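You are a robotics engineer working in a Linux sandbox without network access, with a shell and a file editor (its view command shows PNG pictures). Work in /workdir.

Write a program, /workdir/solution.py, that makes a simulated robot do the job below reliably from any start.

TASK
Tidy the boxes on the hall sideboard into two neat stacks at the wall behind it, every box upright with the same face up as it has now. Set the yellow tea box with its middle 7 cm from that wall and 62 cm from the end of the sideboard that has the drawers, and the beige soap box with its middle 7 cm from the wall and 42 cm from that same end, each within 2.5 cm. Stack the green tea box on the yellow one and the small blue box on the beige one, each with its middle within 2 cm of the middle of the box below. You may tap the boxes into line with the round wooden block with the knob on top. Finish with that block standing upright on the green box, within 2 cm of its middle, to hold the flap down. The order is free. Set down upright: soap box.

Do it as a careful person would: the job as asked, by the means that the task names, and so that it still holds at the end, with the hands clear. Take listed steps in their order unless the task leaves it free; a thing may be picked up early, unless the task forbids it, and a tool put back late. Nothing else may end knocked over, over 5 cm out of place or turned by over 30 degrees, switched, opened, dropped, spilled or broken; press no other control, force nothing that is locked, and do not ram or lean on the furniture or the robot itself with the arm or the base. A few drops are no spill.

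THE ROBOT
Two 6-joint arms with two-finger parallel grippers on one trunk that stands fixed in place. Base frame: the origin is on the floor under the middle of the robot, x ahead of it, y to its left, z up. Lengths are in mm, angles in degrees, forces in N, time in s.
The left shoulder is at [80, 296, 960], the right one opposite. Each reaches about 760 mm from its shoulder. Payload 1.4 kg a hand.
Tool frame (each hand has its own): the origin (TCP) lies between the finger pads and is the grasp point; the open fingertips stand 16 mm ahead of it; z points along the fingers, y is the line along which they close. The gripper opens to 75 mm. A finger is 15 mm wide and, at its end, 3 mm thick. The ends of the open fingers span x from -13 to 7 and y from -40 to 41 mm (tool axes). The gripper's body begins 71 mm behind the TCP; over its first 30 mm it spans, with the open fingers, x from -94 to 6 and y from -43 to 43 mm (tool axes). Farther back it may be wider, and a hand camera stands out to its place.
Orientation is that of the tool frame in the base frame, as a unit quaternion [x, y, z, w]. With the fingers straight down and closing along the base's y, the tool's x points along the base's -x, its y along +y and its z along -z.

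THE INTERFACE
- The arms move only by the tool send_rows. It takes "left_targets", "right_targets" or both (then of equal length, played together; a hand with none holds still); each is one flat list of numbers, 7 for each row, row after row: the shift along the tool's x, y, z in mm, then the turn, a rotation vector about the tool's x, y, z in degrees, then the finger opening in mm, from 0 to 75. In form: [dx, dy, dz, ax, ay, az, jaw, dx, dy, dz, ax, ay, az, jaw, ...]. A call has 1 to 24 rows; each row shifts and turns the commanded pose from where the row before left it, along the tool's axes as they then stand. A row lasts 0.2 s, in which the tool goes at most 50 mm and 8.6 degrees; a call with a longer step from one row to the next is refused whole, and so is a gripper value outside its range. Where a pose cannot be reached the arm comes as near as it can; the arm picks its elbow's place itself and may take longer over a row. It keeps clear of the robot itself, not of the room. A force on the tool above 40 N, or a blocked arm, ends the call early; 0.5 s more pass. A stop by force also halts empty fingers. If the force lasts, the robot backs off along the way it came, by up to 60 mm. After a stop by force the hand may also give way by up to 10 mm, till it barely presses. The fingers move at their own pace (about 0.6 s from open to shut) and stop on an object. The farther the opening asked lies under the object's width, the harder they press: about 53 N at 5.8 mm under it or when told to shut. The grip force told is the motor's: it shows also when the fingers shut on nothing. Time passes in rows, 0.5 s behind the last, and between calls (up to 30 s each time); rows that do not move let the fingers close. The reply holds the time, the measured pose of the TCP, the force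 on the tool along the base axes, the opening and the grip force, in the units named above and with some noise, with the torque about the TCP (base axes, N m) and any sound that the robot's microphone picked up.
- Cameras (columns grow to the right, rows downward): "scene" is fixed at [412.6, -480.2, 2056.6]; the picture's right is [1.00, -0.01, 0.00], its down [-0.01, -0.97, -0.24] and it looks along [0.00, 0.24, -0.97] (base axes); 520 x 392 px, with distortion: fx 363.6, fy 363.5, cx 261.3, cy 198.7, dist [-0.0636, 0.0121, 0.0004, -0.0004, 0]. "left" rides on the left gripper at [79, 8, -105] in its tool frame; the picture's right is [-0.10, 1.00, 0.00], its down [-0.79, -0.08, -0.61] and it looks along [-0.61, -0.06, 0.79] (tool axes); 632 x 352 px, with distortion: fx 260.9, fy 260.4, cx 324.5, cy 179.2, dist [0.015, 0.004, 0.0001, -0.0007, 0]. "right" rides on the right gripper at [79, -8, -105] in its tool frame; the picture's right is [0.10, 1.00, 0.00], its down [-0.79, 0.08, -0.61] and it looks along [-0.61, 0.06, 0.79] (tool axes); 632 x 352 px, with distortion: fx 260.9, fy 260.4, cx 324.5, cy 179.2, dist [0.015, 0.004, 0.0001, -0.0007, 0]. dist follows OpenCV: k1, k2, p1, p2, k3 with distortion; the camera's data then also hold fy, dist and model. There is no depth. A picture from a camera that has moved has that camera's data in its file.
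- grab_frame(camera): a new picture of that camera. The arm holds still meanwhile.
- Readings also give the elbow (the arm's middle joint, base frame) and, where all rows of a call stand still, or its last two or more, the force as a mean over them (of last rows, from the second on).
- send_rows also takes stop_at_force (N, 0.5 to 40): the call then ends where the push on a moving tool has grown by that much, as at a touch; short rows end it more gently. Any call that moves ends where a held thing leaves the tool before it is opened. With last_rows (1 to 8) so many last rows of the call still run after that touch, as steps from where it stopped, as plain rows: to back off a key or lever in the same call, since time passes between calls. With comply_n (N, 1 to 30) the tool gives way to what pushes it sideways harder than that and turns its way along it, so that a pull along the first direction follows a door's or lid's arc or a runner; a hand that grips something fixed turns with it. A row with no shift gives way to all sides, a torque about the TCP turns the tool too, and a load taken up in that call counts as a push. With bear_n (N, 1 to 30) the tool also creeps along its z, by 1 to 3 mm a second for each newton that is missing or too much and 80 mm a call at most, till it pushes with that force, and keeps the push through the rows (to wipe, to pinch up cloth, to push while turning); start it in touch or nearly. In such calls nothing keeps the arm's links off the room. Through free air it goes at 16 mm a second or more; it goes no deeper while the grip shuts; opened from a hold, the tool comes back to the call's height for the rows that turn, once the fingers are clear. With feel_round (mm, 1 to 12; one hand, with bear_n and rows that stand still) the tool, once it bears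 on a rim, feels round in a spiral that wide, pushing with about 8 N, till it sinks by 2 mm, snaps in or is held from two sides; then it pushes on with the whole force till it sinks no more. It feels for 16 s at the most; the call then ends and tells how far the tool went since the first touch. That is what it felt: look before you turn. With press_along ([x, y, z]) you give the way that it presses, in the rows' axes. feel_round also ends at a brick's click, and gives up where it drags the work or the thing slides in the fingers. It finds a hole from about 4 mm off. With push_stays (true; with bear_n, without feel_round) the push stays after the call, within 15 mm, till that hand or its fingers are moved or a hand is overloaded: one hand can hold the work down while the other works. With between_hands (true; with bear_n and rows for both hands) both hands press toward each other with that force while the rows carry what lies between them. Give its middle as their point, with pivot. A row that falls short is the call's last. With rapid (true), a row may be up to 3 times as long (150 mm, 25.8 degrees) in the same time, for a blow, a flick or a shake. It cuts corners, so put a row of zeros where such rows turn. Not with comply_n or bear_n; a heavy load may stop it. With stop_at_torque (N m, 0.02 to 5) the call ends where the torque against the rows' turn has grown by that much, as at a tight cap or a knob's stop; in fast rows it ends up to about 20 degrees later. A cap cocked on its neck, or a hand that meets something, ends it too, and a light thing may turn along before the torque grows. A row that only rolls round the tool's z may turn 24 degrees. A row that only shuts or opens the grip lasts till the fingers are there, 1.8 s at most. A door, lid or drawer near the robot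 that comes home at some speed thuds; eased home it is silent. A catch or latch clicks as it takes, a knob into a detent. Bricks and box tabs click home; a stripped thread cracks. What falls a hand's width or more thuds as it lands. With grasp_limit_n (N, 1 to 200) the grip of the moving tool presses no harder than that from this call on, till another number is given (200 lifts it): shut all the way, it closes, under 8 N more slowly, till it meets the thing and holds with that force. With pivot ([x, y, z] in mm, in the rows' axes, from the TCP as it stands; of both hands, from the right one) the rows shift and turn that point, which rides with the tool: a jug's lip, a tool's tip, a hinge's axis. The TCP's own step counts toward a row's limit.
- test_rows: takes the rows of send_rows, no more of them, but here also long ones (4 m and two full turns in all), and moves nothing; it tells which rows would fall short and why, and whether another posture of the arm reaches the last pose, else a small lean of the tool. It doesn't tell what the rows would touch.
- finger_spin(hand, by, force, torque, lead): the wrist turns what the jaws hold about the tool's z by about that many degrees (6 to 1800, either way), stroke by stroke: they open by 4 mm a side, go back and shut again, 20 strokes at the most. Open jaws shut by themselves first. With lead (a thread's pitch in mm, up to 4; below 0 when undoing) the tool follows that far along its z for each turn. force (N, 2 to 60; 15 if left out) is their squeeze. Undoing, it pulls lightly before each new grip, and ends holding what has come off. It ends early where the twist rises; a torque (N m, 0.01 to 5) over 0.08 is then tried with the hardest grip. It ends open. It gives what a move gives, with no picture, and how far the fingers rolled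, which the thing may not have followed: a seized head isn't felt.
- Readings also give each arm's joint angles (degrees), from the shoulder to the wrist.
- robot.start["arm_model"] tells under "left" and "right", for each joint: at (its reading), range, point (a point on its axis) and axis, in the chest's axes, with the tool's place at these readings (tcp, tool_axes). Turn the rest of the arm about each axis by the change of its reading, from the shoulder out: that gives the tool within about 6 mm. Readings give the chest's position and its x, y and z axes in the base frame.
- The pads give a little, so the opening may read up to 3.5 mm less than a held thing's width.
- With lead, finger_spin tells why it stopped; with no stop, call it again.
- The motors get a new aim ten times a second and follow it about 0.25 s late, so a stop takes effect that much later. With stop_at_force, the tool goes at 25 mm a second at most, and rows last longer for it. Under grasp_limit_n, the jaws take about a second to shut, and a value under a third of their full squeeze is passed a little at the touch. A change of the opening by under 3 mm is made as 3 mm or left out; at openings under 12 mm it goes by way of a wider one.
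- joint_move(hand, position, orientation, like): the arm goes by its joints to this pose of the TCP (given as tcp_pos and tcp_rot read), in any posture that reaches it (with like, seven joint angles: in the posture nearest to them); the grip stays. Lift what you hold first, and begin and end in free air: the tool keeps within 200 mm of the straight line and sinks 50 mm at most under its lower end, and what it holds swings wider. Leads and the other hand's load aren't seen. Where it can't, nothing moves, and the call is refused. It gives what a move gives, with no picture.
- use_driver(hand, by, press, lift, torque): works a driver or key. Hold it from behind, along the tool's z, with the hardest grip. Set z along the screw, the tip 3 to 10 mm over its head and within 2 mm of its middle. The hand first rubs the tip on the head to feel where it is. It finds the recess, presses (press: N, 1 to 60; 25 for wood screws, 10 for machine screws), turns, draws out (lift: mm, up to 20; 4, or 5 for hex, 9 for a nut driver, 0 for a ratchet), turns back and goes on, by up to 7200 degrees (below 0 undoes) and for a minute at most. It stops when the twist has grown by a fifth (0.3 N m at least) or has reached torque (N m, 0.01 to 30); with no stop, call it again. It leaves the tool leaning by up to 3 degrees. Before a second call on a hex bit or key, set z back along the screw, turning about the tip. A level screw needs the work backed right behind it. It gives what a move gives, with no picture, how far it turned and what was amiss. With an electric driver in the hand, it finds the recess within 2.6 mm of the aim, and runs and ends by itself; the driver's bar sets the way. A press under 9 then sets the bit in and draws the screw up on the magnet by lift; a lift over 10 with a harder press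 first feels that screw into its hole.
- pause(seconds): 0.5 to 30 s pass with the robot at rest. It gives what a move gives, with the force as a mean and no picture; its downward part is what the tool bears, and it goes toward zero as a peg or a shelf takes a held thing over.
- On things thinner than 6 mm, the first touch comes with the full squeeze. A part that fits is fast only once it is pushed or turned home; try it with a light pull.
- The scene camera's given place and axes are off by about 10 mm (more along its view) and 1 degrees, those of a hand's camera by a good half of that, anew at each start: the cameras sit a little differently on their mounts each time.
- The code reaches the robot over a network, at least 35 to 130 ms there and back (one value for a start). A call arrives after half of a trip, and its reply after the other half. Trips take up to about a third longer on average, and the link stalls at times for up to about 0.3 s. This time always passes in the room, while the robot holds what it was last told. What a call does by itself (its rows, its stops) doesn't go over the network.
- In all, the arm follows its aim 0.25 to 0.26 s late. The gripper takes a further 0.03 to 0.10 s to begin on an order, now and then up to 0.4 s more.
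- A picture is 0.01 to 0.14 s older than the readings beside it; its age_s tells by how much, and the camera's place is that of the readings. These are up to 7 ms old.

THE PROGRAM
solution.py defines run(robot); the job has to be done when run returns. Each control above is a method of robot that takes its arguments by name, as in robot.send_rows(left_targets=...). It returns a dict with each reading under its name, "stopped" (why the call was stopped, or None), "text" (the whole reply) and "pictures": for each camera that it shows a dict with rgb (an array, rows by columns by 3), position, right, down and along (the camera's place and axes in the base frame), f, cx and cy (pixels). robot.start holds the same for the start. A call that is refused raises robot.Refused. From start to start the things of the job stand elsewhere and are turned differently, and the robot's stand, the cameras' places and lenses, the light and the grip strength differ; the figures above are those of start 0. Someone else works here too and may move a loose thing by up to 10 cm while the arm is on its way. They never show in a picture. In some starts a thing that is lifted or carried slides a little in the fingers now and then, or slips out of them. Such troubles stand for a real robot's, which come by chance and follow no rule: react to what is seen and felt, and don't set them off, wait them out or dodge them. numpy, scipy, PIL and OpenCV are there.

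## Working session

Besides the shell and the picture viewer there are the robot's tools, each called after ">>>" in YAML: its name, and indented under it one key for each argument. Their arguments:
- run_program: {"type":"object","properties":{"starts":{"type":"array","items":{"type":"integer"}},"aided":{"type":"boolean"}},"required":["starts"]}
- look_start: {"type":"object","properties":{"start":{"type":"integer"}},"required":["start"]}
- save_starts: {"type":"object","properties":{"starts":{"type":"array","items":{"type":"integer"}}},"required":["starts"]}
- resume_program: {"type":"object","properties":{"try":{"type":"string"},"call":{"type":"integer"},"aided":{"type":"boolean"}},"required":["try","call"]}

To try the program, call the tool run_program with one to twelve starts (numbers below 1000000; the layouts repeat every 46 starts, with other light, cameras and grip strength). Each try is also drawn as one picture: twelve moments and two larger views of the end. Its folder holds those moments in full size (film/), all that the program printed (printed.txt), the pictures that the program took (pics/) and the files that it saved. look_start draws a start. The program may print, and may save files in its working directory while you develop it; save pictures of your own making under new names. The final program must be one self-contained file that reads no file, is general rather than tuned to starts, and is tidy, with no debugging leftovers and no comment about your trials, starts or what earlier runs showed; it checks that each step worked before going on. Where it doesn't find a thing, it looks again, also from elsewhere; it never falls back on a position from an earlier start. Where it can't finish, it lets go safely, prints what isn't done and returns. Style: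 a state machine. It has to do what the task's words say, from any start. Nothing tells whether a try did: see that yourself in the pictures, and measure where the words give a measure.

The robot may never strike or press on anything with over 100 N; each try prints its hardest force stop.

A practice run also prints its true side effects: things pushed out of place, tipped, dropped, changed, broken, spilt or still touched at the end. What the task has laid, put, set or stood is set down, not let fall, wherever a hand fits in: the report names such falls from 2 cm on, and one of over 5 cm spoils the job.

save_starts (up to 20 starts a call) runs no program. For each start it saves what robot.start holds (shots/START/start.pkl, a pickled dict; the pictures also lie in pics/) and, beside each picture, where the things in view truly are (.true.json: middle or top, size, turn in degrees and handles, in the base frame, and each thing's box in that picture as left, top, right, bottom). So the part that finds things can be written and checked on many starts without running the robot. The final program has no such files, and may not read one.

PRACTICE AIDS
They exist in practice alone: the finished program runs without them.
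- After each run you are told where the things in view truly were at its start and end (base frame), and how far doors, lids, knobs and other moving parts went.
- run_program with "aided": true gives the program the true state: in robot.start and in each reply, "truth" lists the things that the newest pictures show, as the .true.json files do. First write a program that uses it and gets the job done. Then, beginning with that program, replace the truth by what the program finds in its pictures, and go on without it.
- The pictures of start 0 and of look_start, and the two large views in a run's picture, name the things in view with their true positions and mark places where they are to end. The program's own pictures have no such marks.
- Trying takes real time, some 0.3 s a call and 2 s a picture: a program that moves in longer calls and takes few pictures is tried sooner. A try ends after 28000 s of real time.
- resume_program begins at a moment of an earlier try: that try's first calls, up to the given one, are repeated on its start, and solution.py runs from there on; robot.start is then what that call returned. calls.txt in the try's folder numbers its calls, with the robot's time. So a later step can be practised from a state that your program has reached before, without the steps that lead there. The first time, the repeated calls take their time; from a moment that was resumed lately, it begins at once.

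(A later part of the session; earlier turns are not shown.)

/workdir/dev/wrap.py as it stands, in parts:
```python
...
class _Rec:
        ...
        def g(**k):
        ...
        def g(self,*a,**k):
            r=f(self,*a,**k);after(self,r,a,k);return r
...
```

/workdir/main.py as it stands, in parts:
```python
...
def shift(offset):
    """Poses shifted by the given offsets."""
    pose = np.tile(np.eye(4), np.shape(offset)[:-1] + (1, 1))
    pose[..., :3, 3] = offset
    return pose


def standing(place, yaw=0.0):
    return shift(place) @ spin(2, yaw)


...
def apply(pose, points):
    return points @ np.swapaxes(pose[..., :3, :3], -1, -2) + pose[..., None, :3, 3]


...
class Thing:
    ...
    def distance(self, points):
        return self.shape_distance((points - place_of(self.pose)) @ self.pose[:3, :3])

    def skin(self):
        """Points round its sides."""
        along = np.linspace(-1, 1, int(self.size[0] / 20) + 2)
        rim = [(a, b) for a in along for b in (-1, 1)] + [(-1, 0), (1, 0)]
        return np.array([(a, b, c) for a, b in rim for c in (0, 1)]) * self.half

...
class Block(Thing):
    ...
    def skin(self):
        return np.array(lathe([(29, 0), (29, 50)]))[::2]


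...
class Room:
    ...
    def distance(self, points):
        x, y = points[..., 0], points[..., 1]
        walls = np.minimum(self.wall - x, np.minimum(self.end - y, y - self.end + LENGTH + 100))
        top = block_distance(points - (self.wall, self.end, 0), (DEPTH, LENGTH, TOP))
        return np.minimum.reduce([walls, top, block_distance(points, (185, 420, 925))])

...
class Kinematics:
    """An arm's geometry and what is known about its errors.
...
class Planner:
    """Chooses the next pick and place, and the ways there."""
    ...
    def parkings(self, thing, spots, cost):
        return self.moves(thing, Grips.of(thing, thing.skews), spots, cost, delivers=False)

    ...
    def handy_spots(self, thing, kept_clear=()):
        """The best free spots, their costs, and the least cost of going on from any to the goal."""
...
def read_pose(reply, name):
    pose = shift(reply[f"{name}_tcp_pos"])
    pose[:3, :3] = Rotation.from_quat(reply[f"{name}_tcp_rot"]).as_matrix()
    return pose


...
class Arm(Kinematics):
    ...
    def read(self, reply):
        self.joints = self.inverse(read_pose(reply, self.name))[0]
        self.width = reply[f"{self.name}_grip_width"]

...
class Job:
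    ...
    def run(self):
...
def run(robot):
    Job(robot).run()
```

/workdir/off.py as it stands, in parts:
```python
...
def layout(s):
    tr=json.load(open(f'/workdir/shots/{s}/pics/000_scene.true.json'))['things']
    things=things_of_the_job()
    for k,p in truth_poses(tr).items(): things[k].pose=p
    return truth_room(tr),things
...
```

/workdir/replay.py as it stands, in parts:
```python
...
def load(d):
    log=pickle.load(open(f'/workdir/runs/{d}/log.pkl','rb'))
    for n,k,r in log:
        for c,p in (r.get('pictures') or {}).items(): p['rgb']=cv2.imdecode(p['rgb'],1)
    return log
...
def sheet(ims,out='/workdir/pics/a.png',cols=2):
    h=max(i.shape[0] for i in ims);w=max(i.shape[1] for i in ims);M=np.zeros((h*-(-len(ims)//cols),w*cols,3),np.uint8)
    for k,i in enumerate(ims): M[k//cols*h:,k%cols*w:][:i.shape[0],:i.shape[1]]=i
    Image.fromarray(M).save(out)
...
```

>>> run_program:
  starts: [25,29,30,1,24,33,34,35,36,37,38,39]
  aided: true

```text
start 25: the program ran to its end; ended at 439 s after 266 calls; force stops 0; side effects: none; picture: runs/017_start25/film.png
truly, at the start (base frame, mm): camomile box middle [461.0, -216.0, 926.0], turned -180.0 degrees; mint tea box middle [467.0, 9.0, 926.0], turned -180.0 degrees; laundry soap bar middle [394.0, 125.0, 920.0], turned -90.0 degrees; dye box middle [453.0, 262.0, 940.0], turned -90.0 degrees; grater pusher middle [500.0, 128.0, 941.0], turned 151.0 degrees; hall bulb drawer middle [465.0, 300.0, 731.0], slid to 0.0 (shut 0.0, open 210.0); moth paper box middle [423.0, -259.0, 560.0], turned -92.0 degrees; moth paper box middle [482.0, -254.0, 560.0], turned -91.0 degrees; hall linen drawer middle [465.0, 300.0, 498.0], slid to 0.0 (shut 0.0, open 210.0); hall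 cupboard left door middle [356.0, -102.0, 482.0], turned to 0.0 degrees (shut 0.0, open 105.0); hall cupboard right door middle [356.0, -402.0, 482.0], turned to 0.0 degrees (shut 0.0, open 105.0)
truly, at the end (base frame, mm): camomile box middle [677.0, -62.0, 926.0], turned -179.0 degrees; hall sideboard top [530.0, 0.0, 890.0], turned -180.0 degrees; mint tea box middle [676.0, -65.0, 998.0], turned -179.0 degrees; laundry soap bar middle [675.0, 136.0, 920.0], turned -1.0 degrees; dye box middle [677.0, 131.0, 1000.0], turned -1.0 degrees; grater pusher middle [674.0, -64.0, 1085.0], turned 151.0 degrees; hall bulb drawer middle [465.0, 300.0, 731.0], slid to 0.0 (shut 0.0, open 210.0)
truly, parts that move: hall bulb drawer slides from 0 (shut) to 210 (open) mm: 0 at the start, 0 to 0 on the way, 0 at the end; hall linen drawer slides from 0 (shut) to 210 (open) mm: 0 at the start, 0 to 0 on the way, 0 at the end; hall cupboard left door turns from 0 (shut) to 105 (open) degrees: 0 at the start, 0 to 0 on the way, 0 at the end; hall cupboard right door turns from 0 (shut) to 105 (open) degrees: 0 at the start, 0 to 0 on the way, 0 at the end; hall light switch turns from -8 (shut) to 8 (open) degrees: 8 at the start, 8 to 8 on the way, 8 at the end
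bloc* soap MOVED@49 (approach>WITHDRAW@49) soap blue* SLID@95[ 0.7  8.2 -0.1] SLID@99[-1.3  7.1 -0.8] blue SLID@124[-0.3 14.7 -0.4] yell bloc* gree bloc SLID@241? t=439.1

start 29: the program ran to its end; ended at 401 s after 246 calls; force stops 0; side effects: none; picture: runs/017_start29/film.png
truly, at the start (base frame, mm): camomile box middle [451.0, -231.0, 926.0], turned -180.0 degrees; hall sideboard top [530.0, 0.0, 890.0], turned -180.0 degrees; mint tea box middle [452.0, -67.0, 926.0], turned -180.0 degrees; laundry soap bar middle [535.0, 157.0, 920.0], turned -90.0 degrees; dye box middle [456.0, 259.0, 940.0], turned -90.0 degrees; grater pusher middle [517.0, 16.0, 941.0], turned -112.0 degrees; hall bulb drawer middle [465.0, 300.0, 731.0], slid to 0.0 (shut 0.0, open 210.0); hall cupboard right door middle [356.0, -402.0, 482.0], turned to 0.0 degrees (shut 0.0, open 105.0); hall linen drawer middle [465.0, 300.0, 498.0], slid to 0.0 (shut 0.0, open 210.0)
truly, at the end (base frame, mm): camomile box middle [677.0, -59.0, 926.0], turned -179.0 degrees; hall sideboard top [530.0, 0.0, 890.0], turned -180.0 degrees; mint tea box middle [677.0, -58.0, 998.0], turned -179.0 degrees; laundry soap bar middle [676.0, 137.0, 920.0], turned 0.0 degrees; dye box middle [677.0, 133.0, 1000.0], turned 1.0 degrees; grater pusher middle [677.0, -58.0, 1085.0], turned -99.0 degrees; hall bulb drawer middle [465.0, 300.0, 731.0], slid to 0.0 (shut 0.0, open 210.0)
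truly, parts that move: hall bulb drawer slides from 0 (shut) to 210 (open) mm: 0 at the start, 0 to 0 on the way, 0 at the end; hall cupboard right door turns from 0 (shut) to 105 (open) degrees: 0 at the start, 0 to 0 on the way, 0 at the end; hall linen drawer slides from 0 (shut) to 210 (open) mm: 0 at the start, 0 to 0 on the way, 0 at the end; hall light switch turns from -8 (shut) to 8 (open) degrees: 8 at the start, 8 to 8 on the way, 8 at the end; hall cupboard left door turns from 0 (shut) to 105 (open) degrees: 0 at the start, 0 to 0 on the way, 0 at the end
soap blue* blue SLID@92[ 0.4 11.5 -0. ] gree* yell gree bloc* bloc t=401.2

start 30: the program ran to its end; ended at 468 s after 290 calls; force stops 0; side effects: none; picture: runs/017_start30/film.png
truly, at the start (base frame, mm): camomile box middle [462.0, -59.0, 926.0], turned -180.0 degrees; hall sideboard top [530.0, 100.0, 890.0], turned -180.0 degrees; mint tea box middle [456.0, 35.0, 926.0], turned -180.0 degrees; laundry soap bar middle [533.0, 230.0, 920.0], turned -90.0 degrees; dye box middle [453.0, 369.0, 940.0], turned -90.0 degrees; grater pusher middle [378.0, 245.0, 941.0], turned 155.0 degrees; hall bulb drawer middle [465.0, 400.0, 731.0], slid to 0.0 (shut 0.0, open 210.0); hall cupboard right door middle [356.0, -302.0, 482.0], turned to 0.0 degrees (shut 0.0, open 105.0); hall linen drawer middle [465.0, 400.0, 498.0], slid to 0.0 (shut 0.0, open 210.0)
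truly, at the end (base frame, mm): camomile box middle [678.0, 37.0, 926.0], turned 179.0 degrees; hall sideboard top [530.0, 100.0, 890.0], turned -180.0 degrees; mint tea box middle [679.0, 35.0, 998.0], turned 179.0 degrees; laundry soap bar middle [680.0, 239.0, 920.0], turned 1.0 degrees; dye box middle [681.0, 238.0, 1000.0], turned -179.0 degrees; grater pusher middle [680.0, 35.0, 1085.0], turned 53.0 degrees
truly, parts that move: hall bulb drawer slides from 0 (shut) to 210 (open) mm: 0 at the start, 0 to 0 on the way, 0 at the end; hall cupboard right door turns from 0 (shut) to 105 (open) degrees: 0 at the start, 0 to 0 on the way, 0 at the end; hall linen drawer slides from 0 (shut) to 210 (open) mm: 0 at the start, 0 to 0 on the way, 0 at the end; hall light switch turns from -8 (shut) to 8 (open) degrees: 8 at the start, 8 to 8 on the way, 8 at the end
soap* soap blue* MOVED@85 blue bloc* SLID@135[ 5.4 21.7 -0.6] @137:stopped in row 11 (left hand): the held thing left the tool; the commanded pose is now the measured one  (recover>CARRY@137) SLID@138? SLID@144? gree* yell gree bloc t=468.4

start 1: the program ran to its end; ended at 422 s after 279 calls; force stops 0; side effects: none; picture: runs/017_start1/film.png
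truly, at the start (base frame, mm): camomile box middle [463.0, -68.0, 926.0], turned -180.0 degrees; hall sideboard top [530.0, 100.0, 890.0], turned -180.0 degrees; mint tea box middle [464.0, 39.0, 926.0], turned -180.0 degrees; laundry soap bar middle [568.0, 265.0, 920.0], turned -90.0 degrees; dye box middle [454.0, 349.0, 940.0], turned -90.0 degrees; grater pusher middle [360.0, 231.0, 941.0], turned 31.0 degrees; hall bulb drawer middle [465.0, 400.0, 731.0], slid to 0.0 (shut 0.0, open 210.0); hall cupboard right door middle [356.0, -302.0, 482.0], turned to 0.0 degrees (shut 0.0, open 105.0); hall linen drawer middle [465.0, 400.0, 498.0], slid to 0.0 (shut 0.0, open 210.0)
truly, at the end (base frame, mm): camomile box middle [677.0, 37.0, 926.0], turned 179.0 degrees; hall sideboard top [530.0, 100.0, 890.0], turned -180.0 degrees; mint tea box middle [672.0, 36.0, 998.0], turned 179.0 degrees; laundry soap bar middle [681.0, 240.0, 920.0], turned 1.0 degrees; dye box middle [679.0, 239.0, 1000.0], turned -180.0 degrees; grater pusher middle [674.0, 36.0, 1085.0], turned 63.0 degrees
truly, parts that move: hall bulb drawer slides from 0 (shut) to 210 (open) mm: 0 at the start, 0 to 0 on the way, 0 at the end; hall cupboard right door turns from 0 (shut) to 105 (open) degrees: 0 at the start, 0 to 0 on the way, 0 at the end; hall linen drawer slides from 0 (shut) to 210 (open) mm: 0 at the start, 0 to 0 on the way, 0 at the end; hall light switch turns from -8 (shut) to 8 (open) degrees: 8 at the start, 8 to 8 on the way, 8 at the end
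soap* soap blue* blue SLID@114[ 2.1 16.2  1.4] SLID@117[ 3.8 40.2 -0.2] blue SLID@148[-2.   6.9  1.2] gree* yell gree SLID@227[ 3.8 20.6  0.4] bloc t=422.1

start 24: the program ran to its end; ended at 425 s after 263 calls; force stops 0; side effects: none; picture: runs/017_start24/film.png
truly, at the start (base frame, mm): camomile box middle [509.0, -263.0, 926.0], turned -180.0 degrees; hall sideboard top [580.0, -100.0, 890.0], turned -180.0 degrees; mint tea box middle [505.0, -173.0, 926.0], turned -180.0 degrees; laundry soap bar middle [432.0, 87.0, 920.0], turned -90.0 degrees; dye box middle [503.0, 142.0, 940.0], turned -90.0 degrees; grater pusher middle [566.0, -55.0, 941.0], turned -159.0 degrees; hall bulb drawer middle [515.0, 200.0, 731.0], slid to 0.0 (shut 0.0, open 210.0); moth paper box middle [473.0, -359.0, 560.0], turned -92.0 degrees; moth paper box middle [532.0, -354.0, 560.0], turned -91.0 degrees; hall cupboard left door middle [406.0, -202.0, 482.0], turned to 0.0 degrees (shut 0.0, open 105.0)
truly, at the end (base frame, mm): camomile box middle [729.0, -162.0, 926.0], turned -180.0 degrees; hall sideboard top [580.0, -100.0, 890.0], turned -180.0 degrees; mint tea box middle [730.0, -162.0, 998.0], turned 180.0 degrees; laundry soap bar middle [729.0, 39.0, 920.0], turned -1.0 degrees; dye box middle [729.0, 39.0, 1000.0], turned -2.0 degrees; grater pusher middle [732.0, -162.0, 1085.0], turned -130.0 degrees; hall bulb drawer middle [515.0, 200.0, 731.0], slid to 0.0 (shut 0.0, open 210.0)
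truly, parts that move: hall bulb drawer slides from 0 (shut) to 210 (open) mm: 0 at the start, 0 to 0 on the way, 0 at the end; hall cupboard left door turns from 0 (shut) to 105 (open) degrees: 0 at the start, 0 to 0 on the way, 0 at the end
blue* SLID@33[ 1.6 13.4  1.1] soap blue gree* yell gree bloc* bloc t=424.9

start 33: the program ran to its end; ended at 414 s after 258 calls; force stops 0; side effects: none; picture: runs/017_start33/film.png
truly, at the start (base frame, mm): camomile box middle [486.0, -266.0, 926.0], turned -180.0 degrees; hall sideboard top [530.0, -100.0, 890.0], turned -180.0 degrees; mint tea box middle [490.0, -150.0, 926.0], turned -180.0 degrees; laundry soap bar middle [502.0, -23.0, 920.0], turned -90.0 degrees; dye box middle [477.0, 158.0, 940.0], turned -90.0 degrees; grater pusher middle [389.0, -66.0, 941.0], turned -178.0 degrees; hall bulb drawer middle [465.0, 200.0, 731.0], slid to 0.0 (shut 0.0, open 210.0); hall cupboard right door middle [356.0, -502.0, 482.0], turned to 0.0 degrees (shut 0.0, open 105.0); hall linen drawer middle [465.0, 200.0, 498.0], slid to 0.0 (shut 0.0, open 210.0)
truly, at the end (base frame, mm): camomile box middle [676.0, -160.0, 926.0], turned -180.0 degrees; hall sideboard top [530.0, -100.0, 890.0], turned -180.0 degrees; mint tea box middle [674.0, -161.0, 998.0], turned 179.0 degrees; laundry soap bar middle [677.0, 40.0, 920.0], turned 0.0 degrees; dye box middle [678.0, 40.0, 1000.0], turned 0.0 degrees; grater pusher middle [673.0, -163.0, 1085.0], turned -118.0 degrees; hall bulb drawer middle [465.0, 200.0, 731.0], slid to 0.0 (shut 0.0, open 210.0)
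truly, parts that move: hall bulb drawer slides from 0 (shut) to 210 (open) mm: 0 at the start, 0 to 0 on the way, 0 at the end; hall cupboard right door turns from 0 (shut) to 105 (open) degrees: 0 at the start, 0 to 0 on the way, 0 at the end; hall linen drawer slides from 0 (shut) to 210 (open) mm: 0 at the start, 0 to 0 on the way, 0 at the end; hall cupboard left door turns from 0 (shut) to 105 (open) degrees: 0 at the start, 0 to 0 on the way, 0 at the end
blue* soap blue gree* yell gree MOVED@159 (approach>WITHDRAW@159) bloc* gree bloc t=414.1

start 34: the program ran to its end; ended at 411 s after 257 calls; force stops 0; side effects: none; picture: runs/017_start34/film.png
truly, at the start (base frame, mm): camomile box middle [457.0, -262.0, 926.0], turned -180.0 degrees; hall sideboard top [530.0, -100.0, 890.0], turned -180.0 degrees; mint tea box middle [471.0, -155.0, 926.0], turned -180.0 degrees; laundry soap bar middle [416.0, -66.0, 920.0], turned -90.0 degrees; dye box middle [462.0, 168.0, 940.0], turned -90.0 degrees; grater pusher middle [522.0, 29.0, 941.0], turned -65.0 degrees; hall bulb drawer middle [465.0, 200.0, 731.0], slid to 0.0 (shut 0.0, open 210.0); moth paper box middle [423.0, -359.0, 560.0], turned -92.0 degrees; moth paper box middle [482.0, -354.0, 560.0], turned -91.0 degrees; hall linen drawer middle [465.0, 200.0, 498.0], slid to 0.0 (shut 0.0, open 210.0); hall cupboard right door middle [356.0, -502.0, 482.0], turned to 0.0 degrees (shut 0.0, open 105.0); hall cupboard left door middle [356.0, -202.0, 482.0], turned to 0.0 degrees (shut 0.0, open 105.0)
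truly, at the end (base frame, mm): camomile box middle [680.0, -156.0, 926.0], turned -179.0 degrees; hall sideboard top [530.0, -100.0, 890.0], turned -180.0 degrees; mint tea box middle [680.0, -155.0, 998.0], turned -178.0 degrees; laundry soap bar middle [677.0, 42.0, 920.0], turned 1.0 degrees; dye box middle [671.0, 39.0, 1000.0], turned 2.0 degrees; grater pusher middle [684.0, -153.0, 1085.0], turned -158.0 degrees; hall bulb drawer middle [465.0, 200.0, 731.0], slid to 0.0 (shut 0.0, open 210.0)
truly, parts that move: hall bulb drawer slides from 0 (shut) to 210 (open) mm: 0 at the start, 0 to 0 on the way, 0 at the end; hall linen drawer slides from 0 (shut) to 210 (open) mm: 0 at the start, 0 to 0 on the way, 0 at the end; hall cupboard right door turns from 0 (shut) to 105 (open) degrees: 0 at the start, 0 to 0 on the way, 0 at the end; hall cupboard left door turns from 0 (shut) to 105 (open) degrees: 0 at the start, 0 to 0 on the way, 0 at the end
bloc* soap blue gree* yell gree bloc MOVED@188 (approach>WITHDRAW@188) bloc* bloc t=411.3

start 35: the program ran to its end; ended at 378 s after 230 calls; force stops 0; side effects: none; picture: runs/017_start35/film.png
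truly, at the start (base frame, mm): camomile box middle [479.0, -349.0, 926.0], turned -180.0 degrees; hall sideboard top [530.0, -150.0, 890.0], turned -180.0 degrees; mint tea box middle [488.0, -203.0, 926.0], turned -180.0 degrees; laundry soap bar middle [541.0, -75.0, 920.0], turned -90.0 degrees; dye box middle [486.0, 97.0, 940.0], turned -90.0 degrees; grater pusher middle [373.0, -234.0, 941.0], turned -32.0 degrees; hall bulb drawer middle [465.0, 150.0, 731.0], slid to 0.0 (shut 0.0, open 210.0); moth paper box middle [423.0, -409.0, 560.0], turned -92.0 degrees; moth paper box middle [482.0, -404.0, 560.0], turned -91.0 degrees; hall cupboard left door middle [356.0, -252.0, 482.0], turned to 0.0 degrees (shut 0.0, open 105.0); hall linen drawer middle [465.0, 150.0, 498.0], slid to 0.0 (shut 0.0, open 210.0); hall cupboard right door middle [356.0, -552.0, 482.0], turned to 0.0 degrees (shut 0.0, open 105.0)
truly, at the end (base frame, mm): camomile box middle [676.0, -211.0, 926.0], turned -180.0 degrees; hall sideboard top [530.0, -150.0, 890.0], turned -180.0 degrees; mint tea box middle [678.0, -210.0, 998.0], turned -180.0 degrees; laundry soap bar middle [676.0, -7.0, 920.0], turned -180.0 degrees; dye box middle [677.0, -2.0, 1000.0], turned -177.0 degrees; grater pusher middle [681.0, -210.0, 1085.0], turned -79.0 degrees; hall bulb drawer middle [465.0, 150.0, 731.0], slid to 0.0 (shut 0.0, open 210.0)
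truly, parts that move: hall bulb drawer slides from 0 (shut) to 210 (open) mm: 0 at the start, 0 to 0 on the way, 0 at the end; hall cupboard left door turns from 0 (shut) to 105 (open) degrees: 0 at the start, 0 to 0 on the way, 0 at the end; hall linen drawer slides from 0 (shut) to 210 (open) mm: 0 at the start, 0 to 0 on the way, 0 at the end; hall cupboard right door turns from 0 (shut) to 105 (open) degrees: 0 at the start, 0 to 0 on the way, 0 at the end
gree* soap blue yell bloc* gree bloc t=377.8

start 36: the program ran to its end; ended at 364 s after 231 calls; force stops 0; side effects: none; picture: runs/017_start36/film.png
truly, at the start (base frame, mm): camomile box middle [485.0, -213.0, 926.0], turned -180.0 degrees; mint tea box middle [466.0, -45.0, 926.0], turned -180.0 degrees; laundry soap bar middle [415.0, 172.0, 920.0], turned -90.0 degrees; dye box middle [481.0, 222.0, 940.0], turned -90.0 degrees; grater pusher middle [505.0, 62.0, 941.0], turned 4.0 degrees; hall bulb drawer middle [465.0, 250.0, 731.0], slid to 0.0 (shut 0.0, open 210.0); hall cupboard left door middle [356.0, -152.0, 482.0], turned to 0.0 degrees (shut 0.0, open 105.0); hall linen drawer middle [465.0, 250.0, 498.0], slid to 0.0 (shut 0.0, open 210.0)
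truly, at the end (base frame, mm): camomile box middle [677.0, -110.0, 926.0], turned -179.0 degrees; hall sideboard top [530.0, -50.0, 890.0], turned -180.0 degrees; mint tea box middle [677.0, -110.0, 998.0], turned -180.0 degrees; laundry soap bar middle [673.0, 88.0, 920.0], turned 1.0 degrees; dye box middle [676.0, 85.0, 1000.0], turned 1.0 degrees; grater pusher middle [675.0, -111.0, 1085.0], turned -43.0 degrees; hall bulb drawer middle [465.0, 250.0, 731.0], slid to 0.0 (shut 0.0, open 210.0)
truly, parts that move: hall bulb drawer slides from 0 (shut) to 210 (open) mm: 0 at the start, 0 to 0 on the way, 0 at the end; hall cupboard left door turns from 0 (shut) to 105 (open) degrees: 0 at the start, 0 to 0 on the way, 0 at the end; hall linen drawer slides from 0 (shut) to 210 (open) mm: 0 at the start, 0 to 0 on the way, 0 at the end
bloc* blue* soap blue yell gree bloc t=363.6

start 37: the program ran to its end; ended at 398 s after 253 calls; force stops 0; side effects: none; picture: runs/017_start37/film.png
truly, at the start (base frame, mm): camomile box middle [481.0, -221.0, 926.0], turned -180.0 degrees; hall sideboard top [530.0, 0.0, 890.0], turned -180.0 degrees; mint tea box middle [477.0, -99.0, 926.0], turned -180.0 degrees; laundry soap bar middle [557.0, 243.0, 920.0], turned -90.0 degrees; dye box middle [486.0, 234.0, 940.0], turned -90.0 degrees; grater pusher middle [399.0, 69.0, 941.0], turned 104.0 degrees; hall bulb drawer middle [465.0, 300.0, 731.0], slid to 0.0 (shut 0.0, open 210.0); moth paper box middle [423.0, -259.0, 560.0], turned -92.0 degrees; moth paper box middle [482.0, -254.0, 560.0], turned -91.0 degrees; hall linen drawer middle [465.0, 300.0, 498.0], slid to 0.0 (shut 0.0, open 210.0); hall cupboard left door middle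 [356.0, -102.0, 482.0], turned to 0.0 degrees (shut 0.0, open 105.0); hall cupboard right door middle [356.0, -402.0, 482.0], turned to 0.0 degrees (shut 0.0, open 105.0)
truly, at the end (base frame, mm): camomile box middle [677.0, -59.0, 926.0], turned 180.0 degrees; hall sideboard top [530.0, 0.0, 890.0], turned -180.0 degrees; mint tea box middle [676.0, -61.0, 998.0], turned 179.0 degrees; laundry soap bar middle [680.0, 143.0, 920.0], turned 1.0 degrees; dye box middle [683.0, 141.0, 1000.0], turned 2.0 degrees; grater pusher middle [677.0, -61.0, 1085.0], turned 113.0 degrees; hall bulb drawer middle [465.0, 300.0, 731.0], slid to 0.0 (shut 0.0, open 210.0)
truly, parts that move: hall bulb drawer slides from 0 (shut) to 210 (open) mm: 0 at the start, 0 to 0 on the way, 0 at the end; hall linen drawer slides from 0 (shut) to 210 (open) mm: 0 at the start, 0 to 0 on the way, 0 at the end; hall cupboard left door turns from 0 (shut) to 105 (open) degrees: 0 at the start, 0 to 0 on the way, 0 at the end; hall cupboard right door turns from 0 (shut) to 105 (open) degrees: 0 at the start, 0 to 0 on the way, 0 at the end; hall light switch turns from -8 (shut) to 8 (open) degrees: 8 at the start, 8 to 8 on the way, 8 at the end
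blue* soap* soap blue gree* yell gree bloc t=398.1

start 38: the program ran to its end; ended at 174 s after 102 calls; force stops 0; side effects: none; picture: runs/017_start38/film.png
truly, at the start (base frame, mm): camomile box middle [434.0, -244.0, 926.0], turned -180.0 degrees; hall sideboard top [480.0, -50.0, 890.0], turned -180.0 degrees; mint tea box middle [419.0, -149.0, 926.0], turned -180.0 degrees; laundry soap bar middle [490.0, 122.0, 920.0], turned -90.0 degrees; dye box middle [421.0, 214.0, 940.0], turned -90.0 degrees; grater pusher middle [452.0, -2.0, 941.0], turned -41.0 degrees; hall bulb drawer middle [415.0, 250.0, 731.0], slid to 0.0 (shut 0.0, open 210.0); hall light switch middle [200.0, -769.0, 1150.0], turned to 8.0 degrees (shut -8.0, open 8.0)
truly, at the end (base frame, mm): camomile box middle [433.0, -249.0, 926.0], turned -176.0 degrees; hall sideboard top [480.0, -50.0, 890.0], turned -180.0 degrees; mint tea box middle [384.0, -189.0, 926.0], turned -172.0 degrees; laundry soap bar middle [629.0, 89.0, 920.0], turned 0.0 degrees; dye box middle [623.0, 90.0, 1000.0], turned 0.0 degrees; grater pusher middle [452.0, -2.0, 941.0], turned -41.0 degrees
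truly, parts that move: hall bulb drawer slides from 0 (shut) to 210 (open) mm: 0 at the start, 0 to 0 on the way, 0 at the end; hall light switch turns from -8 (shut) to 8 (open) degrees: 8 at the start, 8 to 8 on the way, 8 at the end
Not done, these are not in place: yellow tea box, green tea box, wooden block
soap blue gree* @91:stopped in row 13 (right hand): the held thing left the tool; the commanded pose is now the measured one  (recover>UNFOLD@93) (choose>GIVE_UP@98) (give_up>DONE@102) t=173.8

start 39: the program ran to its end; ended at 332 s after 203 calls; force stops 0; side effects: none; picture: runs/017_start39/film.png
truly, at the start (base frame, mm): camomile box middle [458.0, -284.0, 926.0], turned -180.0 degrees; hall sideboard top [530.0, -100.0, 890.0], turned -180.0 degrees; mint tea box middle [458.0, -193.0, 926.0], turned -180.0 degrees; laundry soap bar middle [556.0, 114.0, 920.0], turned -90.0 degrees; dye box middle [469.0, 162.0, 940.0], turned -90.0 degrees; grater pusher middle [433.0, -50.0, 941.0], turned 3.0 degrees; hall bulb drawer middle [465.0, 200.0, 731.0], slid to 0.0 (shut 0.0, open 210.0); hall cupboard right door middle [356.0, -502.0, 482.0], turned to 0.0 degrees (shut 0.0, open 105.0); hall linen drawer middle [465.0, 200.0, 498.0], slid to 0.0 (shut 0.0, open 210.0)
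truly, at the end (base frame, mm): camomile box middle [683.0, -163.0, 926.0], turned -179.0 degrees; hall sideboard top [530.0, -100.0, 890.0], turned -180.0 degrees; mint tea box middle [685.0, -165.0, 998.0], turned 180.0 degrees; laundry soap bar middle [681.0, 40.0, 920.0], turned 1.0 degrees; dye box middle [677.0, 38.0, 1000.0], turned 0.0 degrees; grater pusher middle [687.0, -165.0, 1085.0], turned 17.0 degrees; hall bulb drawer middle [465.0, 200.0, 731.0], slid to 0.0 (shut 0.0, open 210.0)
truly, parts that move: hall bulb drawer slides from 0 (shut) to 210 (open) mm: 0 at the start, 0 to 0 on the way, 0 at the end; hall cupboard right door turns from 0 (shut) to 105 (open) degrees: 0 at the start, 0 to 0 on the way, 0 at the end; hall linen drawer slides from 0 (shut) to 210 (open) mm: 0 at the start, 0 to 0 on the way, 0 at the end
soap blue gree* yell gree bloc t=331.8
```

```bash
cd /workdir; cat seg.sh; ./seg.sh 017_start38 74 102 230
```

```text
grep -v chk runs/$1/out.txt | awk -F'[][ ]+' "\$2>=$2 && \$2<=$3" | cut -c1-${4:-170}
[ 74 119.4]    go l 14 [ 294.6  297.2 1068.6] err [-0.3  0.2 -1.9] F [-0.7, 2.3, -3.7] w 58.3 0.1
[ 75 120.3] WITHDRAW -> SURVEY 
[ 76 120.3] SURVEY -> CHOOSE soap e[1.  1.9 0. ] y0 tilt 0/0 | blue e[-0.1  2.6  0. ] y4 tilt 0/0 | yell e[-0.9  0.2  0. ] y-0 tilt 0/0 | gree e[-0.6  0.5  0. ] y-0 tilt 0/0 | bloc e[-0.9  0.7  0. ] y0 tilt 0/0
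[ 76 120.3] CHOOSE -> APPROACH gree:r p42 b28 h34 s-0 [ 437.9 -149.3  890. ]>[ 554.5 -360.8  890. ] z93 c12
[ 77 128.5]    go r 8 [ 344.1 -148.1 1020.5] err [1.1 1.  0.2] F [1.8, 0.7, 1.9] w 75.1 0.0
[ 79 130.9]    go r 6 [ 343.3 -149.4  982.8] err [ 0.2 -0.4 -1.4] F [-1.0, -0.5, -1.7] w 75.1 0.1
[ 80 130.9] APPROACH -> ALIGN 
[ 81 130.9]    loc r sc0.79 n462 soap0.49 yell0.76 gree0.97 bloc0.64 e[-0.   0.4  0. ] y0 tilt 0/0
[ 82 133.7]    go r 5 [ 351.2 -149.5  973.7] err [-1.3 -0.  -2.6] F [-1.0, 1.0, -0.3] w 75.1 0.0
[ 83 133.7]    loc r sc0.84 n441 yell0.76 gree0.97 bloc0.70 e[0.1 0.2 0. ] y-0 tilt 0/0
[ 83 133.7] ALIGN -> GRASP 
[ 84 136.6]    go r 10 [ 408.6 -150.   921.1] err [-2.  -0.5 -3. ] F [1.4, 1.5, 0.3] w 75.1 0.1
[ 85 136.6]    loc r sc0.82 n327 yell0.77 gree0.93 bloc0.68 e[-0.   0.6  0. ] y0 tilt 0/0
[ 86 138.2]    go r 4 [ 409.9 -149.   923.3] err [-0.5  0.3 -0.8] F [2.3, 1.5, -0.5] w 75.1 0.2
[ 87 140.2]    go r 2 [ 409.9 -149.1  923.2] err [-0.5  0.2 -0.9] F [1.1, 0.5, -0.1] w 60.8 12.4
[ 87 140.2] GRASP -> LIFT 
[ 88 142.1]    go r 6 [ 408.7 -149.4  939.4] err [-1.3 -0.3 -1.7] F [-3.5, -2.3, -2.5] w 60.8 12.2
[ 88 142.1] LIFT -> CARRY 
[ 89 142.1]    held sc0.59 n262 [-0.3  0.1 -1.3  0.   1.3  0.7]
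[ 90 142.1]    loc r sc0.75 n282 soap0.76 blue0.60 yell0.87 bloc0.57 e[-0.2  0.7  0.8] y-0 tilt 1/0
[ 90 142.1]    correct [-0.3 -0.7  0. ]
[ 92 149.4]    go r 2 [ 435.1 -193.6 1045.7] err [-0.1  0.1  0. ] F [-0.3, 0.0, 0.1] w 75.1 0.1
[ 93 152.6]    go r 13 [ 384.  -194.8 1145.1] err [ 0.3 -0.7  1.8] F [2.6, -1.0, 2.3] w 75.1 0.1
[ 93 152.6] RECOVER -> UNFOLD 
[ 94 154.0]    go l 4 [ 294.5  297.7 1070. ] err [-0.4  0.7 -0.5] F [-0.6, -0.6, -0.5] w 58.3 0.0
[ 96 157.0]    go r 8 [ 289.3 -302.4 1077.3] err [-1.   0.3  0.9] F [0.3, 1.2, 1.2] w 75.1 0.0
[ 97 157.7] UNFOLD -> SURVEY 
[ 98 157.7] SURVEY -> CHOOSE soap e[1.3 1.4 0. ] y0 tilt 0/0 | blue e[-0.7  2.4  0. ] y4 tilt 0/0 | yell e[-0.4  0.8  0. ] y-1 tilt 0/0 | gree e[-2.1  0.8  0. ] y0 tilt 0/0 | bloc e[-1.1  0.6  0. ] y0 tilt 0/0
[ 98 157.7] CHOOSE -> GIVE_UP 
[ 99 170.9]    go l 4 [ 294.5  297.  1070.8] err [-0.4  0.   0.4] F [0.8, -1.2, 1.5] w 58.3 0.1
[101 173.0]    go r 4 [ 290.2 -302.5 1075.1] err [-0.2  0.2 -1.3] F [-0.4, -1.0, -0.1] w 75.1 0.1
[102 173.8] UNFOLD -> SURVEY 
[102 173.8] GIVE_UP -> DONE 
```

```bash
cd /workdir && ./seg.sh 017_start30 126 156 210;  ./seg.sh 017_start25 234 250 210
```

```text
[126 215.3]    go l 5 [383.7 200.7 961.2] err [-0.6  0.3 -0.8] F [0.1, -0.7, -0.7] w 75.0 0.0
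[127 215.3] APPROACH -> ALIGN 
[128 215.3]    loc l sc0.80 n337 blue0.74 gree0.97 bloc0.65 e[-1.3  1.3  0. ] y0 tilt 0/0
[129 217.7]    go l 5 [392.7 200.7 953.6] err [-0.1  0.2 -1.4] F [2.4, -1.0, -0.7] w 75.0 0.0
[130 217.7]    loc l sc0.84 n317 blue0.86 gree0.95 bloc0.69 e[-1.5  1.4  0. ] y0 tilt 0/0
[130 217.7] ALIGN -> GRASP 
[131 220.3]    go l 9 [448.1 201.5 915.8] err [ 0.5 -0.7  0.8] F [5.0, -2.6, 1.6] w 75.0 0.1
[132 220.3]    loc l sc0.85 n265 gree0.94 bloc0.79 e[-2.1  1.9  0. ] y0 tilt 0/0
[133 222.5]    go l 2 [448.  201.9 916.4] err [ 0.5 -0.3  0.7] F [1.4, -2.1, 0.6] w 57.0 22.0
[133 222.5] GRASP -> LIFT 
[134 224.2]    go l 6 [451.5 201.2 938.7] err [ 3.5 -0.7  4.4] F [-1.6, 0.2, -0.9] w 56.8 21.8
[134 224.2] LIFT -> CARRY 
[135 224.2]    held sc0.36 n300 [ 5.4 -0.4 21.7 -0.2 -0.6  0.4]
[136 224.2]    loc l sc0.93 n126 gree0.94 e[-2.4  2.3  0.4] y0 tilt 1/0
[137 230.0] RECOVER -> CARRY 
[138 230.0]    held sc0.06 n314 None
[139 230.0]    loc l sc0.79 n108  e[ 4.8 10.1 22.7] y-0 tilt 2/10
[140 235.5]    go l 16 [416.  431.6 964.7] err [3.4 1.1 8.8] F [-2.6, -1.6, -0.7] w 30.5 21.1
[141 237.1]    go l 5 [416.1 431.8 964.7] err [3.5 1.3 8.8] F [-2.3, -2.4, -1.4] w 30.5 20.6
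[142 238.7]    go l 5 [416.2 432.6 964.5] err [3.5 2.1 8.5] F [-2.1, -0.7, 0.3] w 30.5 20.8
[143 240.2]    go l 5 [416.6 432.  964.2] err [3.9 1.4 8.1] F [-2.9, -2.6, 0.2] w 30.5 20.9
[143 240.2] CARRY -> CARRY False e[  26.8 -113.2   22.8] y-0 tilt 2/10 [406.1 430.9 890. ] grip[ 6.5 -0.4 48.1] p35
[144 240.2]    held sc0.08 n328 None
[145 240.2]    loc l sc0.90 n186 soap0.86 blue0.95 e[ 6.   9.3 22. ] y-0 tilt 2/10
[145 240.2] CARRY -> SET_DOWN False e[ 5.7  9.4 23. ] y-0 tilt 2/10 [406.1 430.9 890. ] grip[ 6.5 -0.4 48.1] p35
[146 243.4]    go l 5 [417.6 432.2 965.2] err [4.9 1.6 9.1] F [-2.6, -1.4, 3.1] w 30.5 21.0
[147 245.0]    go l 5 [417.4 433.  965.2] err [4.6 2.3 9. ] F [-1.3, -1.8, 3.3] w 30.5 20.7
[148 246.6]    go l 5 [419.  433.6 965.1] err [6.2 2.9 8.9] F [-3.5, -2.4, 2.7] w 30.5 20.3
[149 248.7]    go l 8 [427.  435.  964.8] err [14.   4.2 22.7] F [-3.2, -4.0, 6.5] w 30.5 22.4
[150 251.7]    go l 12 [428.7 435.  965.5] err [15.7  4.3 29.6] F [-1.9, -2.0, 5.1] w 30.2 21.6
[151 254.9]    go l 13 [429.8 435.2 965.4] err [16.8  4.5 33.5] F [-2.7, -2.6, 3.9] w 30.2 21.7
[151 254.9] SET_DOWN -> RELEASE 
[152 256.1]    go l 2 [419.6 432.3 945. ] err [ 6.9  1.7 13. ] F [-0.6, -0.9, 2.1] w 75.0 0.3
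[153 258.8]    go l 10 [354.3 432.4 992.5] err [-0.2  0.3  1. ] F [1.7, 3.0, 0.6] w 75.0 0.1
[154 258.8]    loc l sc0.51 n308 soap0.72 blue0.87 bloc0.08 e[27.8 22.   0. ] y-0 tilt 0/0
[154 258.8] RELEASE -> WITHDRAW 
[155 261.4]    go l 9 [ 276.9  282.3 1073.1] err [-0.2  0.5 -0.2] F [0.0, 0.5, 0.5] w 75.0 0.1
[156 262.2] WITHDRAW -> SURVEY 
[234 389.3]    loc r sc0.86 n411 soap0.87 blue0.69 yell0.89 gree0.66 bloc0.84 e[-1.8  0.6  0. ] y0 tilt 0/0
[235 391.8]    go r 5 [ 366.7 -165.5  935.4] err [1.1 1.3 1. ] F [-1.6, -1.0, 0.1] w 74.5 0.0
[236 391.8]    loc r sc0.75 n387 soap0.69 blue0.54 yell0.37 gree0.68 bloc0.85 e[-0.6  1.4  0. ] y0 tilt 0/0
[236 391.8] ALIGN -> GRASP 
[237 394.5]    go r 9 [ 430.1 -164.6  908.6] err [-0.2  0.1 -1.4] F [0.7, 2.4, -0.9] w 74.5 0.0
[238 394.5]    loc r sc0.30 n443  e[-0.6  1.4  0. ] y0 tilt 0/0
[239 396.6]    go r 2 [ 430.1 -164.5  908.5] err [-0.2  0.2 -1.5] F [-1.2, 0.4, 0.2] w 57.3 22.0
[239 396.6] GRASP -> LIFT 
[240 398.4]    go r 6 [ 430.3 -163.9  925.2] err [ 0.3  0.6 -1.2] F [2.0, 1.0, -1.9] w 57.3 21.8
[240 398.4] LIFT -> CARRY 
[241 398.4]    held sc0.10 n230 None
[242 398.4]    loc r sc0.10 n264  e[-1.   2.2  0.4] y0 tilt 0/0
[244 406.6]    go r 25 [ 591.3  -92.7 1073.2] err [-0.8 -0.1  2.2] F [-0.1, -0.3, -2.5] w 56.8 26.1
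[244 406.6] CARRY -> CARRY True e[-159.   -71.8 -139.6] y0 tilt 0/1 [ 672.7  -69.5 1034. ] grip[-0.8  0.  19.1] p21
[245 406.6]    held sc0.30 n266 [-2.1 -0.1  6.3  0.1  2.2 -0.1]
[246 406.6]    loc r sc0.82 n233 soap0.39 blue0.95 gree0.94 e[2.9 0.4 2. ] y0 tilt 2/1
[247 410.9]    go r 8 [ 666.5  -71.1 1084.3] err [-0.5  0.7  7. ] F [-2.0, -0.3, -1.9] w 56.8 26.8
[248 412.3]    go r 4 [ 666.4  -71.4 1080.5] err [-0.6  0.4  3.2] F [-12.1, -4.2, -6.7] w 56.8 25.9
[248 412.3] CARRY -> CARRY True e[-79.3 -23.4  -8.9] y0 tilt 1/0 [ 669.8  -70.8 1034. ] grip[-2.9 -0.1 25.4] p23
[249 412.3]    held sc0.55 n236 [ 0.1  0.   0.1 -0.   0.1 -0.1]
[250 412.3]    loc r sc0.88 n173 blue0.90 gree0.94 e[-0.8 -1.3  0.4] y0 tilt 0/0
[250 412.3] CARRY -> SET_DOWN True e[ 0.6 -1.2  0.2] y0 tilt 0/0 [ 669.3  -71.  1034. ] grip[-2.8 -0.1 25.5] p23
```

```bash
cd /workdir && python - <<'E'
import replay,numpy as np,cv2
np.set_printoptions(precision=1,suppress=True,linewidth=200)
ims=[]
for run,idx in(('017_start38',range(89,94)),('017_start30',range(133,153)),('017_start25',(238,241,242,245))):
    log=replay.load(run)
    for i in idx:
        n,k,r=log[i];T=[t for t in r.get('truth',[]) if t['name'][:4]==('mint' if '38' in run else 'grat')]
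        h='right' if '30' not in run else 'left'
        print(run,i,n,k.get('camera',''),r.get('clock'),r.get(h+'_tcp_pos'),r.get(h+'_grip_width'),[(t['centre'],t['tilt']) for t in T],[l[:150] for l in r['text'].split('\n') if any(w in l for w in('stopped','sound','thud','heard'))])
        if (run[-2:],i) in(('30',135),('30',138),('30',144),('25',238),('25',241),('25',245)):
            im=r['pictures'][h]['rgb'].copy();cv2.putText(im,f'{run} {i}',(5,340),0,.6,(255,0,0),2);ims.append(im)
replay.sheet(ims)
E
```

```text
017_start38 89 grab_frame right None None None [([418.0, -150.0, 942.0], 0)] []
017_start38 90 grab_frame scene None None None [([418.0, -150.0, 942.0], 0)] []
017_start38 91 send_rows  148.1 [418.6, -192.9, 1043.7] 31.6 [([384.0, -189.0, 926.0], 0)] ['stopped in row 13 (right hand): the held thing left the tool; the commanded pose is now the measured one']
017_start38 92 send_rows  149.4 [418.5, -192.8, 1043.7] 75.1 [([384.0, -189.0, 926.0], 0)] []
017_start38 93 send_rows  152.6 [367.7, -193.3, 1143.0] 75.1 [([384.0, -189.0, 926.0], 0)] []
017_start30 133 send_rows  222.5 [447.0, 218.4, 919.6] 57.0 [([447.0, 219.0, 941.0], 0)] []
017_start30 134 send_rows  224.2 [450.3, 217.8, 941.9] 56.8 [([445.0, 218.0, 941.0], 0)] []
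017_start30 135 grab_frame left None None None [([445.0, 218.0, 941.0], 0)] []
017_start30 136 grab_frame scene None None None [([445.0, 218.0, 941.0], 0)] []
017_start30 137 send_rows  230.0 [435.8, 327.1, 967.8] 30.5 [([424.0, 319.0, 945.0], 10)] ['stopped in row 11 (left hand): the held thing left the tool; the commanded pose is now the measured one']
017_start30 138 grab_frame left None None None [([424.0, 319.0, 945.0], 10)] []
017_start30 139 grab_frame scene None None None [([424.0, 319.0, 945.0], 10)] []
017_start30 140 send_rows  235.5 [413.8, 449.8, 967.3] 30.5 [([402.0, 442.0, 945.0], 10)] []
017_start30 141 send_rows  237.1 [413.9, 450.0, 967.3] 30.5 [([402.0, 442.0, 945.0], 9)] []
017_start30 142 send_rows  238.7 [414.0, 450.8, 967.1] 30.5 [([402.0, 442.0, 945.0], 9)] []
017_start30 143 send_rows  240.2 [414.4, 450.2, 966.8] 30.5 [([402.0, 442.0, 945.0], 10)] []
017_start30 144 grab_frame left None None None [([402.0, 442.0, 945.0], 10)] []
017_start30 145 grab_frame scene None None None [([402.0, 442.0, 945.0], 10)] []
017_start30 146 send_rows  243.4 [415.7, 450.3, 966.8] 30.5 [([403.0, 442.0, 945.0], 10)] []
017_start30 147 send_rows  245.0 [415.5, 451.1, 966.8] 30.5 [([403.0, 442.0, 945.0], 10)] []
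017_start30 148 send_rows  246.6 [417.1, 451.7, 966.7] 30.5 [([404.0, 442.0, 945.0], 10)] []
017_start30 149 send_rows  248.7 [425.0, 453.0, 966.5] 30.5 [([408.0, 443.0, 946.0], 13)] []
017_start30 150 send_rows  251.7 [426.6, 453.0, 967.2] 30.2 [([408.0, 443.0, 946.0], 13)] []
017_start30 151 send_rows  254.9 [427.7, 453.2, 967.1] 30.2 [([409.0, 443.0, 946.0], 13)] []
017_start30 152 send_rows  256.1 [417.8, 450.4, 946.6] 75.0 [([400.0, 434.0, 941.0], 0)] []
017_start25 238 grab_frame right None None None [([434.0, -161.0, 941.0], 0)] []
017_start25 241 grab_frame right None None None [([435.0, -161.0, 957.0], 0)] []
017_start25 242 grab_frame scene None None None [([435.0, -161.0, 957.0], 0)] []
017_start25 245 grab_frame right None None None [([593.0, -87.0, 1097.0], 1)] []
```

View /workdir/pics/a.png

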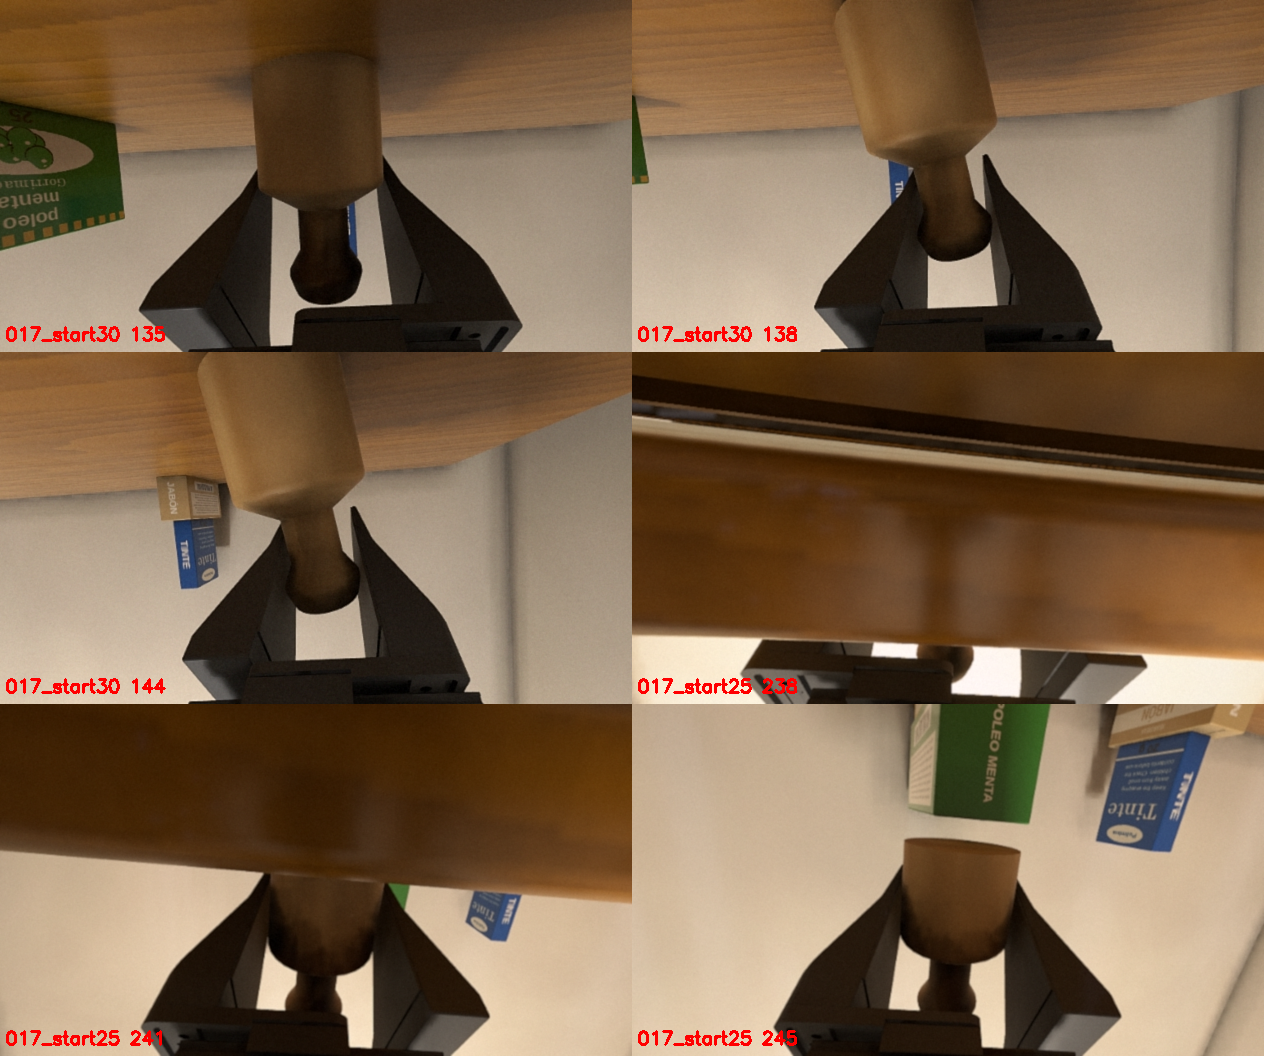

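```bash
cd /workdir && cat /tmp/o0.txt /tmp/o1.txt | grep -oE "^ ?[0-9]+ OK|[a-z]{4}:[lr] [^|]* z(93|123|168)" | tr '\n' ';' | sed 's/; *\([0-9]* OK\)/\n\1/g' | grep z; OMP_NUM_THREADS=1 python - <<'E'
from off import *
room,things=layout(38)
for t,p in zip(things,[((629,89,890),0),((623,90,950),0),((433,-249,890),4),((384,-189,890),8),((452,-2,890),0)]): t.pose=standing(*p)
arms=[Kinematics(h,shift([79,8*k,-105])) for h,k in(('left',1),('right',-1))]
P=Planner(room,things,arms);g=things[3]
print('gap',things[2].distance(apply(g.pose,g.skin())).min())
sp,c,on=P.handy_spots(g);M=P.parkings(g,sp,c);print(len(sp),len(M),[round(m.cost,1) for m in M[:5]])
E
```

```text
 0 OK;gree:r p42 b14 h34 s-0 >510,-10,0 z93;gree:r p36 b28 h34 s-0 >676,-210,0 z93
2 OK;gree:r p33 b28 h34 s-0 >676,-160,0 z93
4 OK;gree:r p54 b-0 h43 s-0 >460,-310,0 z123
5 OK;gree:l p42 b14 h34 s-0 >460,210,0 z93;gree:l p24 b28 h34 s-0 >676,40,0 z93
8 OK;gree:l p36 b-0 h43 s-0 >460,110,0 z93;gree:r p24 b28 h34 s-0 >676,-60,0 z93
10 OK;gree:r p36 b-0 h43 s-0 >460,90,0 z93;gree:r p30 b28 h34 s-0 >676,-110,0 z93
12 OK;gree:r p30 b14 h34 s-0 >676,-160,0 z123
15 OK;gree:r p48 b28 h34 s-0 >460,-280,0 z123
17 OK;gree:r p42 b14 h34 s-0 >460,10,0 z93;gree:r p33 b28 h34 s-0 >676,-160,0 z93
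18 OK;gree:l p48 b-0 h34 s-0 >460,240,0 z93;gree:l p24 b28 h34 s-0 >676,40,0 z93
20 OK;gree:r p48 b-0 h34 s-0 >460,-340,0 z123
21 OK;gree:l p42 b14 h34 s-0 >460,140,0 z123;gree:r p24 b28 h34 s-0 >676,-60,0 z93
22 OK;gree:l p48 b-0 h34 s-0 >460,240,0 z93;gree:l p24 b28 h34 s-0 >676,40,0 z123
25 OK;bloc:l p48 b-0 h36 s0 >404,-100,-60 z123
26 OK;gree:r p48 b-0 h34 s-0 >460,-340,0 z123
27 OK;gree:r p48 b-0 h34 s-0 >410,10,0 z93;gree:r p30 b14 h34 s-0 >676,-160,0 z123
28 OK;gree:r p30 b14 h34 s-0 >676,-160,0 z123
29 OK;gree:r p24 b28 h34 s-0 >676,-60,0 z93
31 OK;gree:r p48 b-0 h34 s-0 >460,-310,0 z123
32 OK;bloc:r p6 b-0 h20 s0 >710,-10,30 z93
33 OK;gree:r p48 b-0 h34 s-0 >435,40,0 z93;gree:r p33 b28 h34 s-0 >676,-160,0 z93
34 OK;bloc:r p36 b-0 h36 s0 >429,-260,30 z93
37 OK;gree:r p48 b-0 h34 s-0 >460,-370,0 z123;
gap 0.7495120389045411
50 150 [np.float64(9.0), np.float64(9.1), np.float64(9.1), np.float64(9.1), np.float64(9.2)]
```

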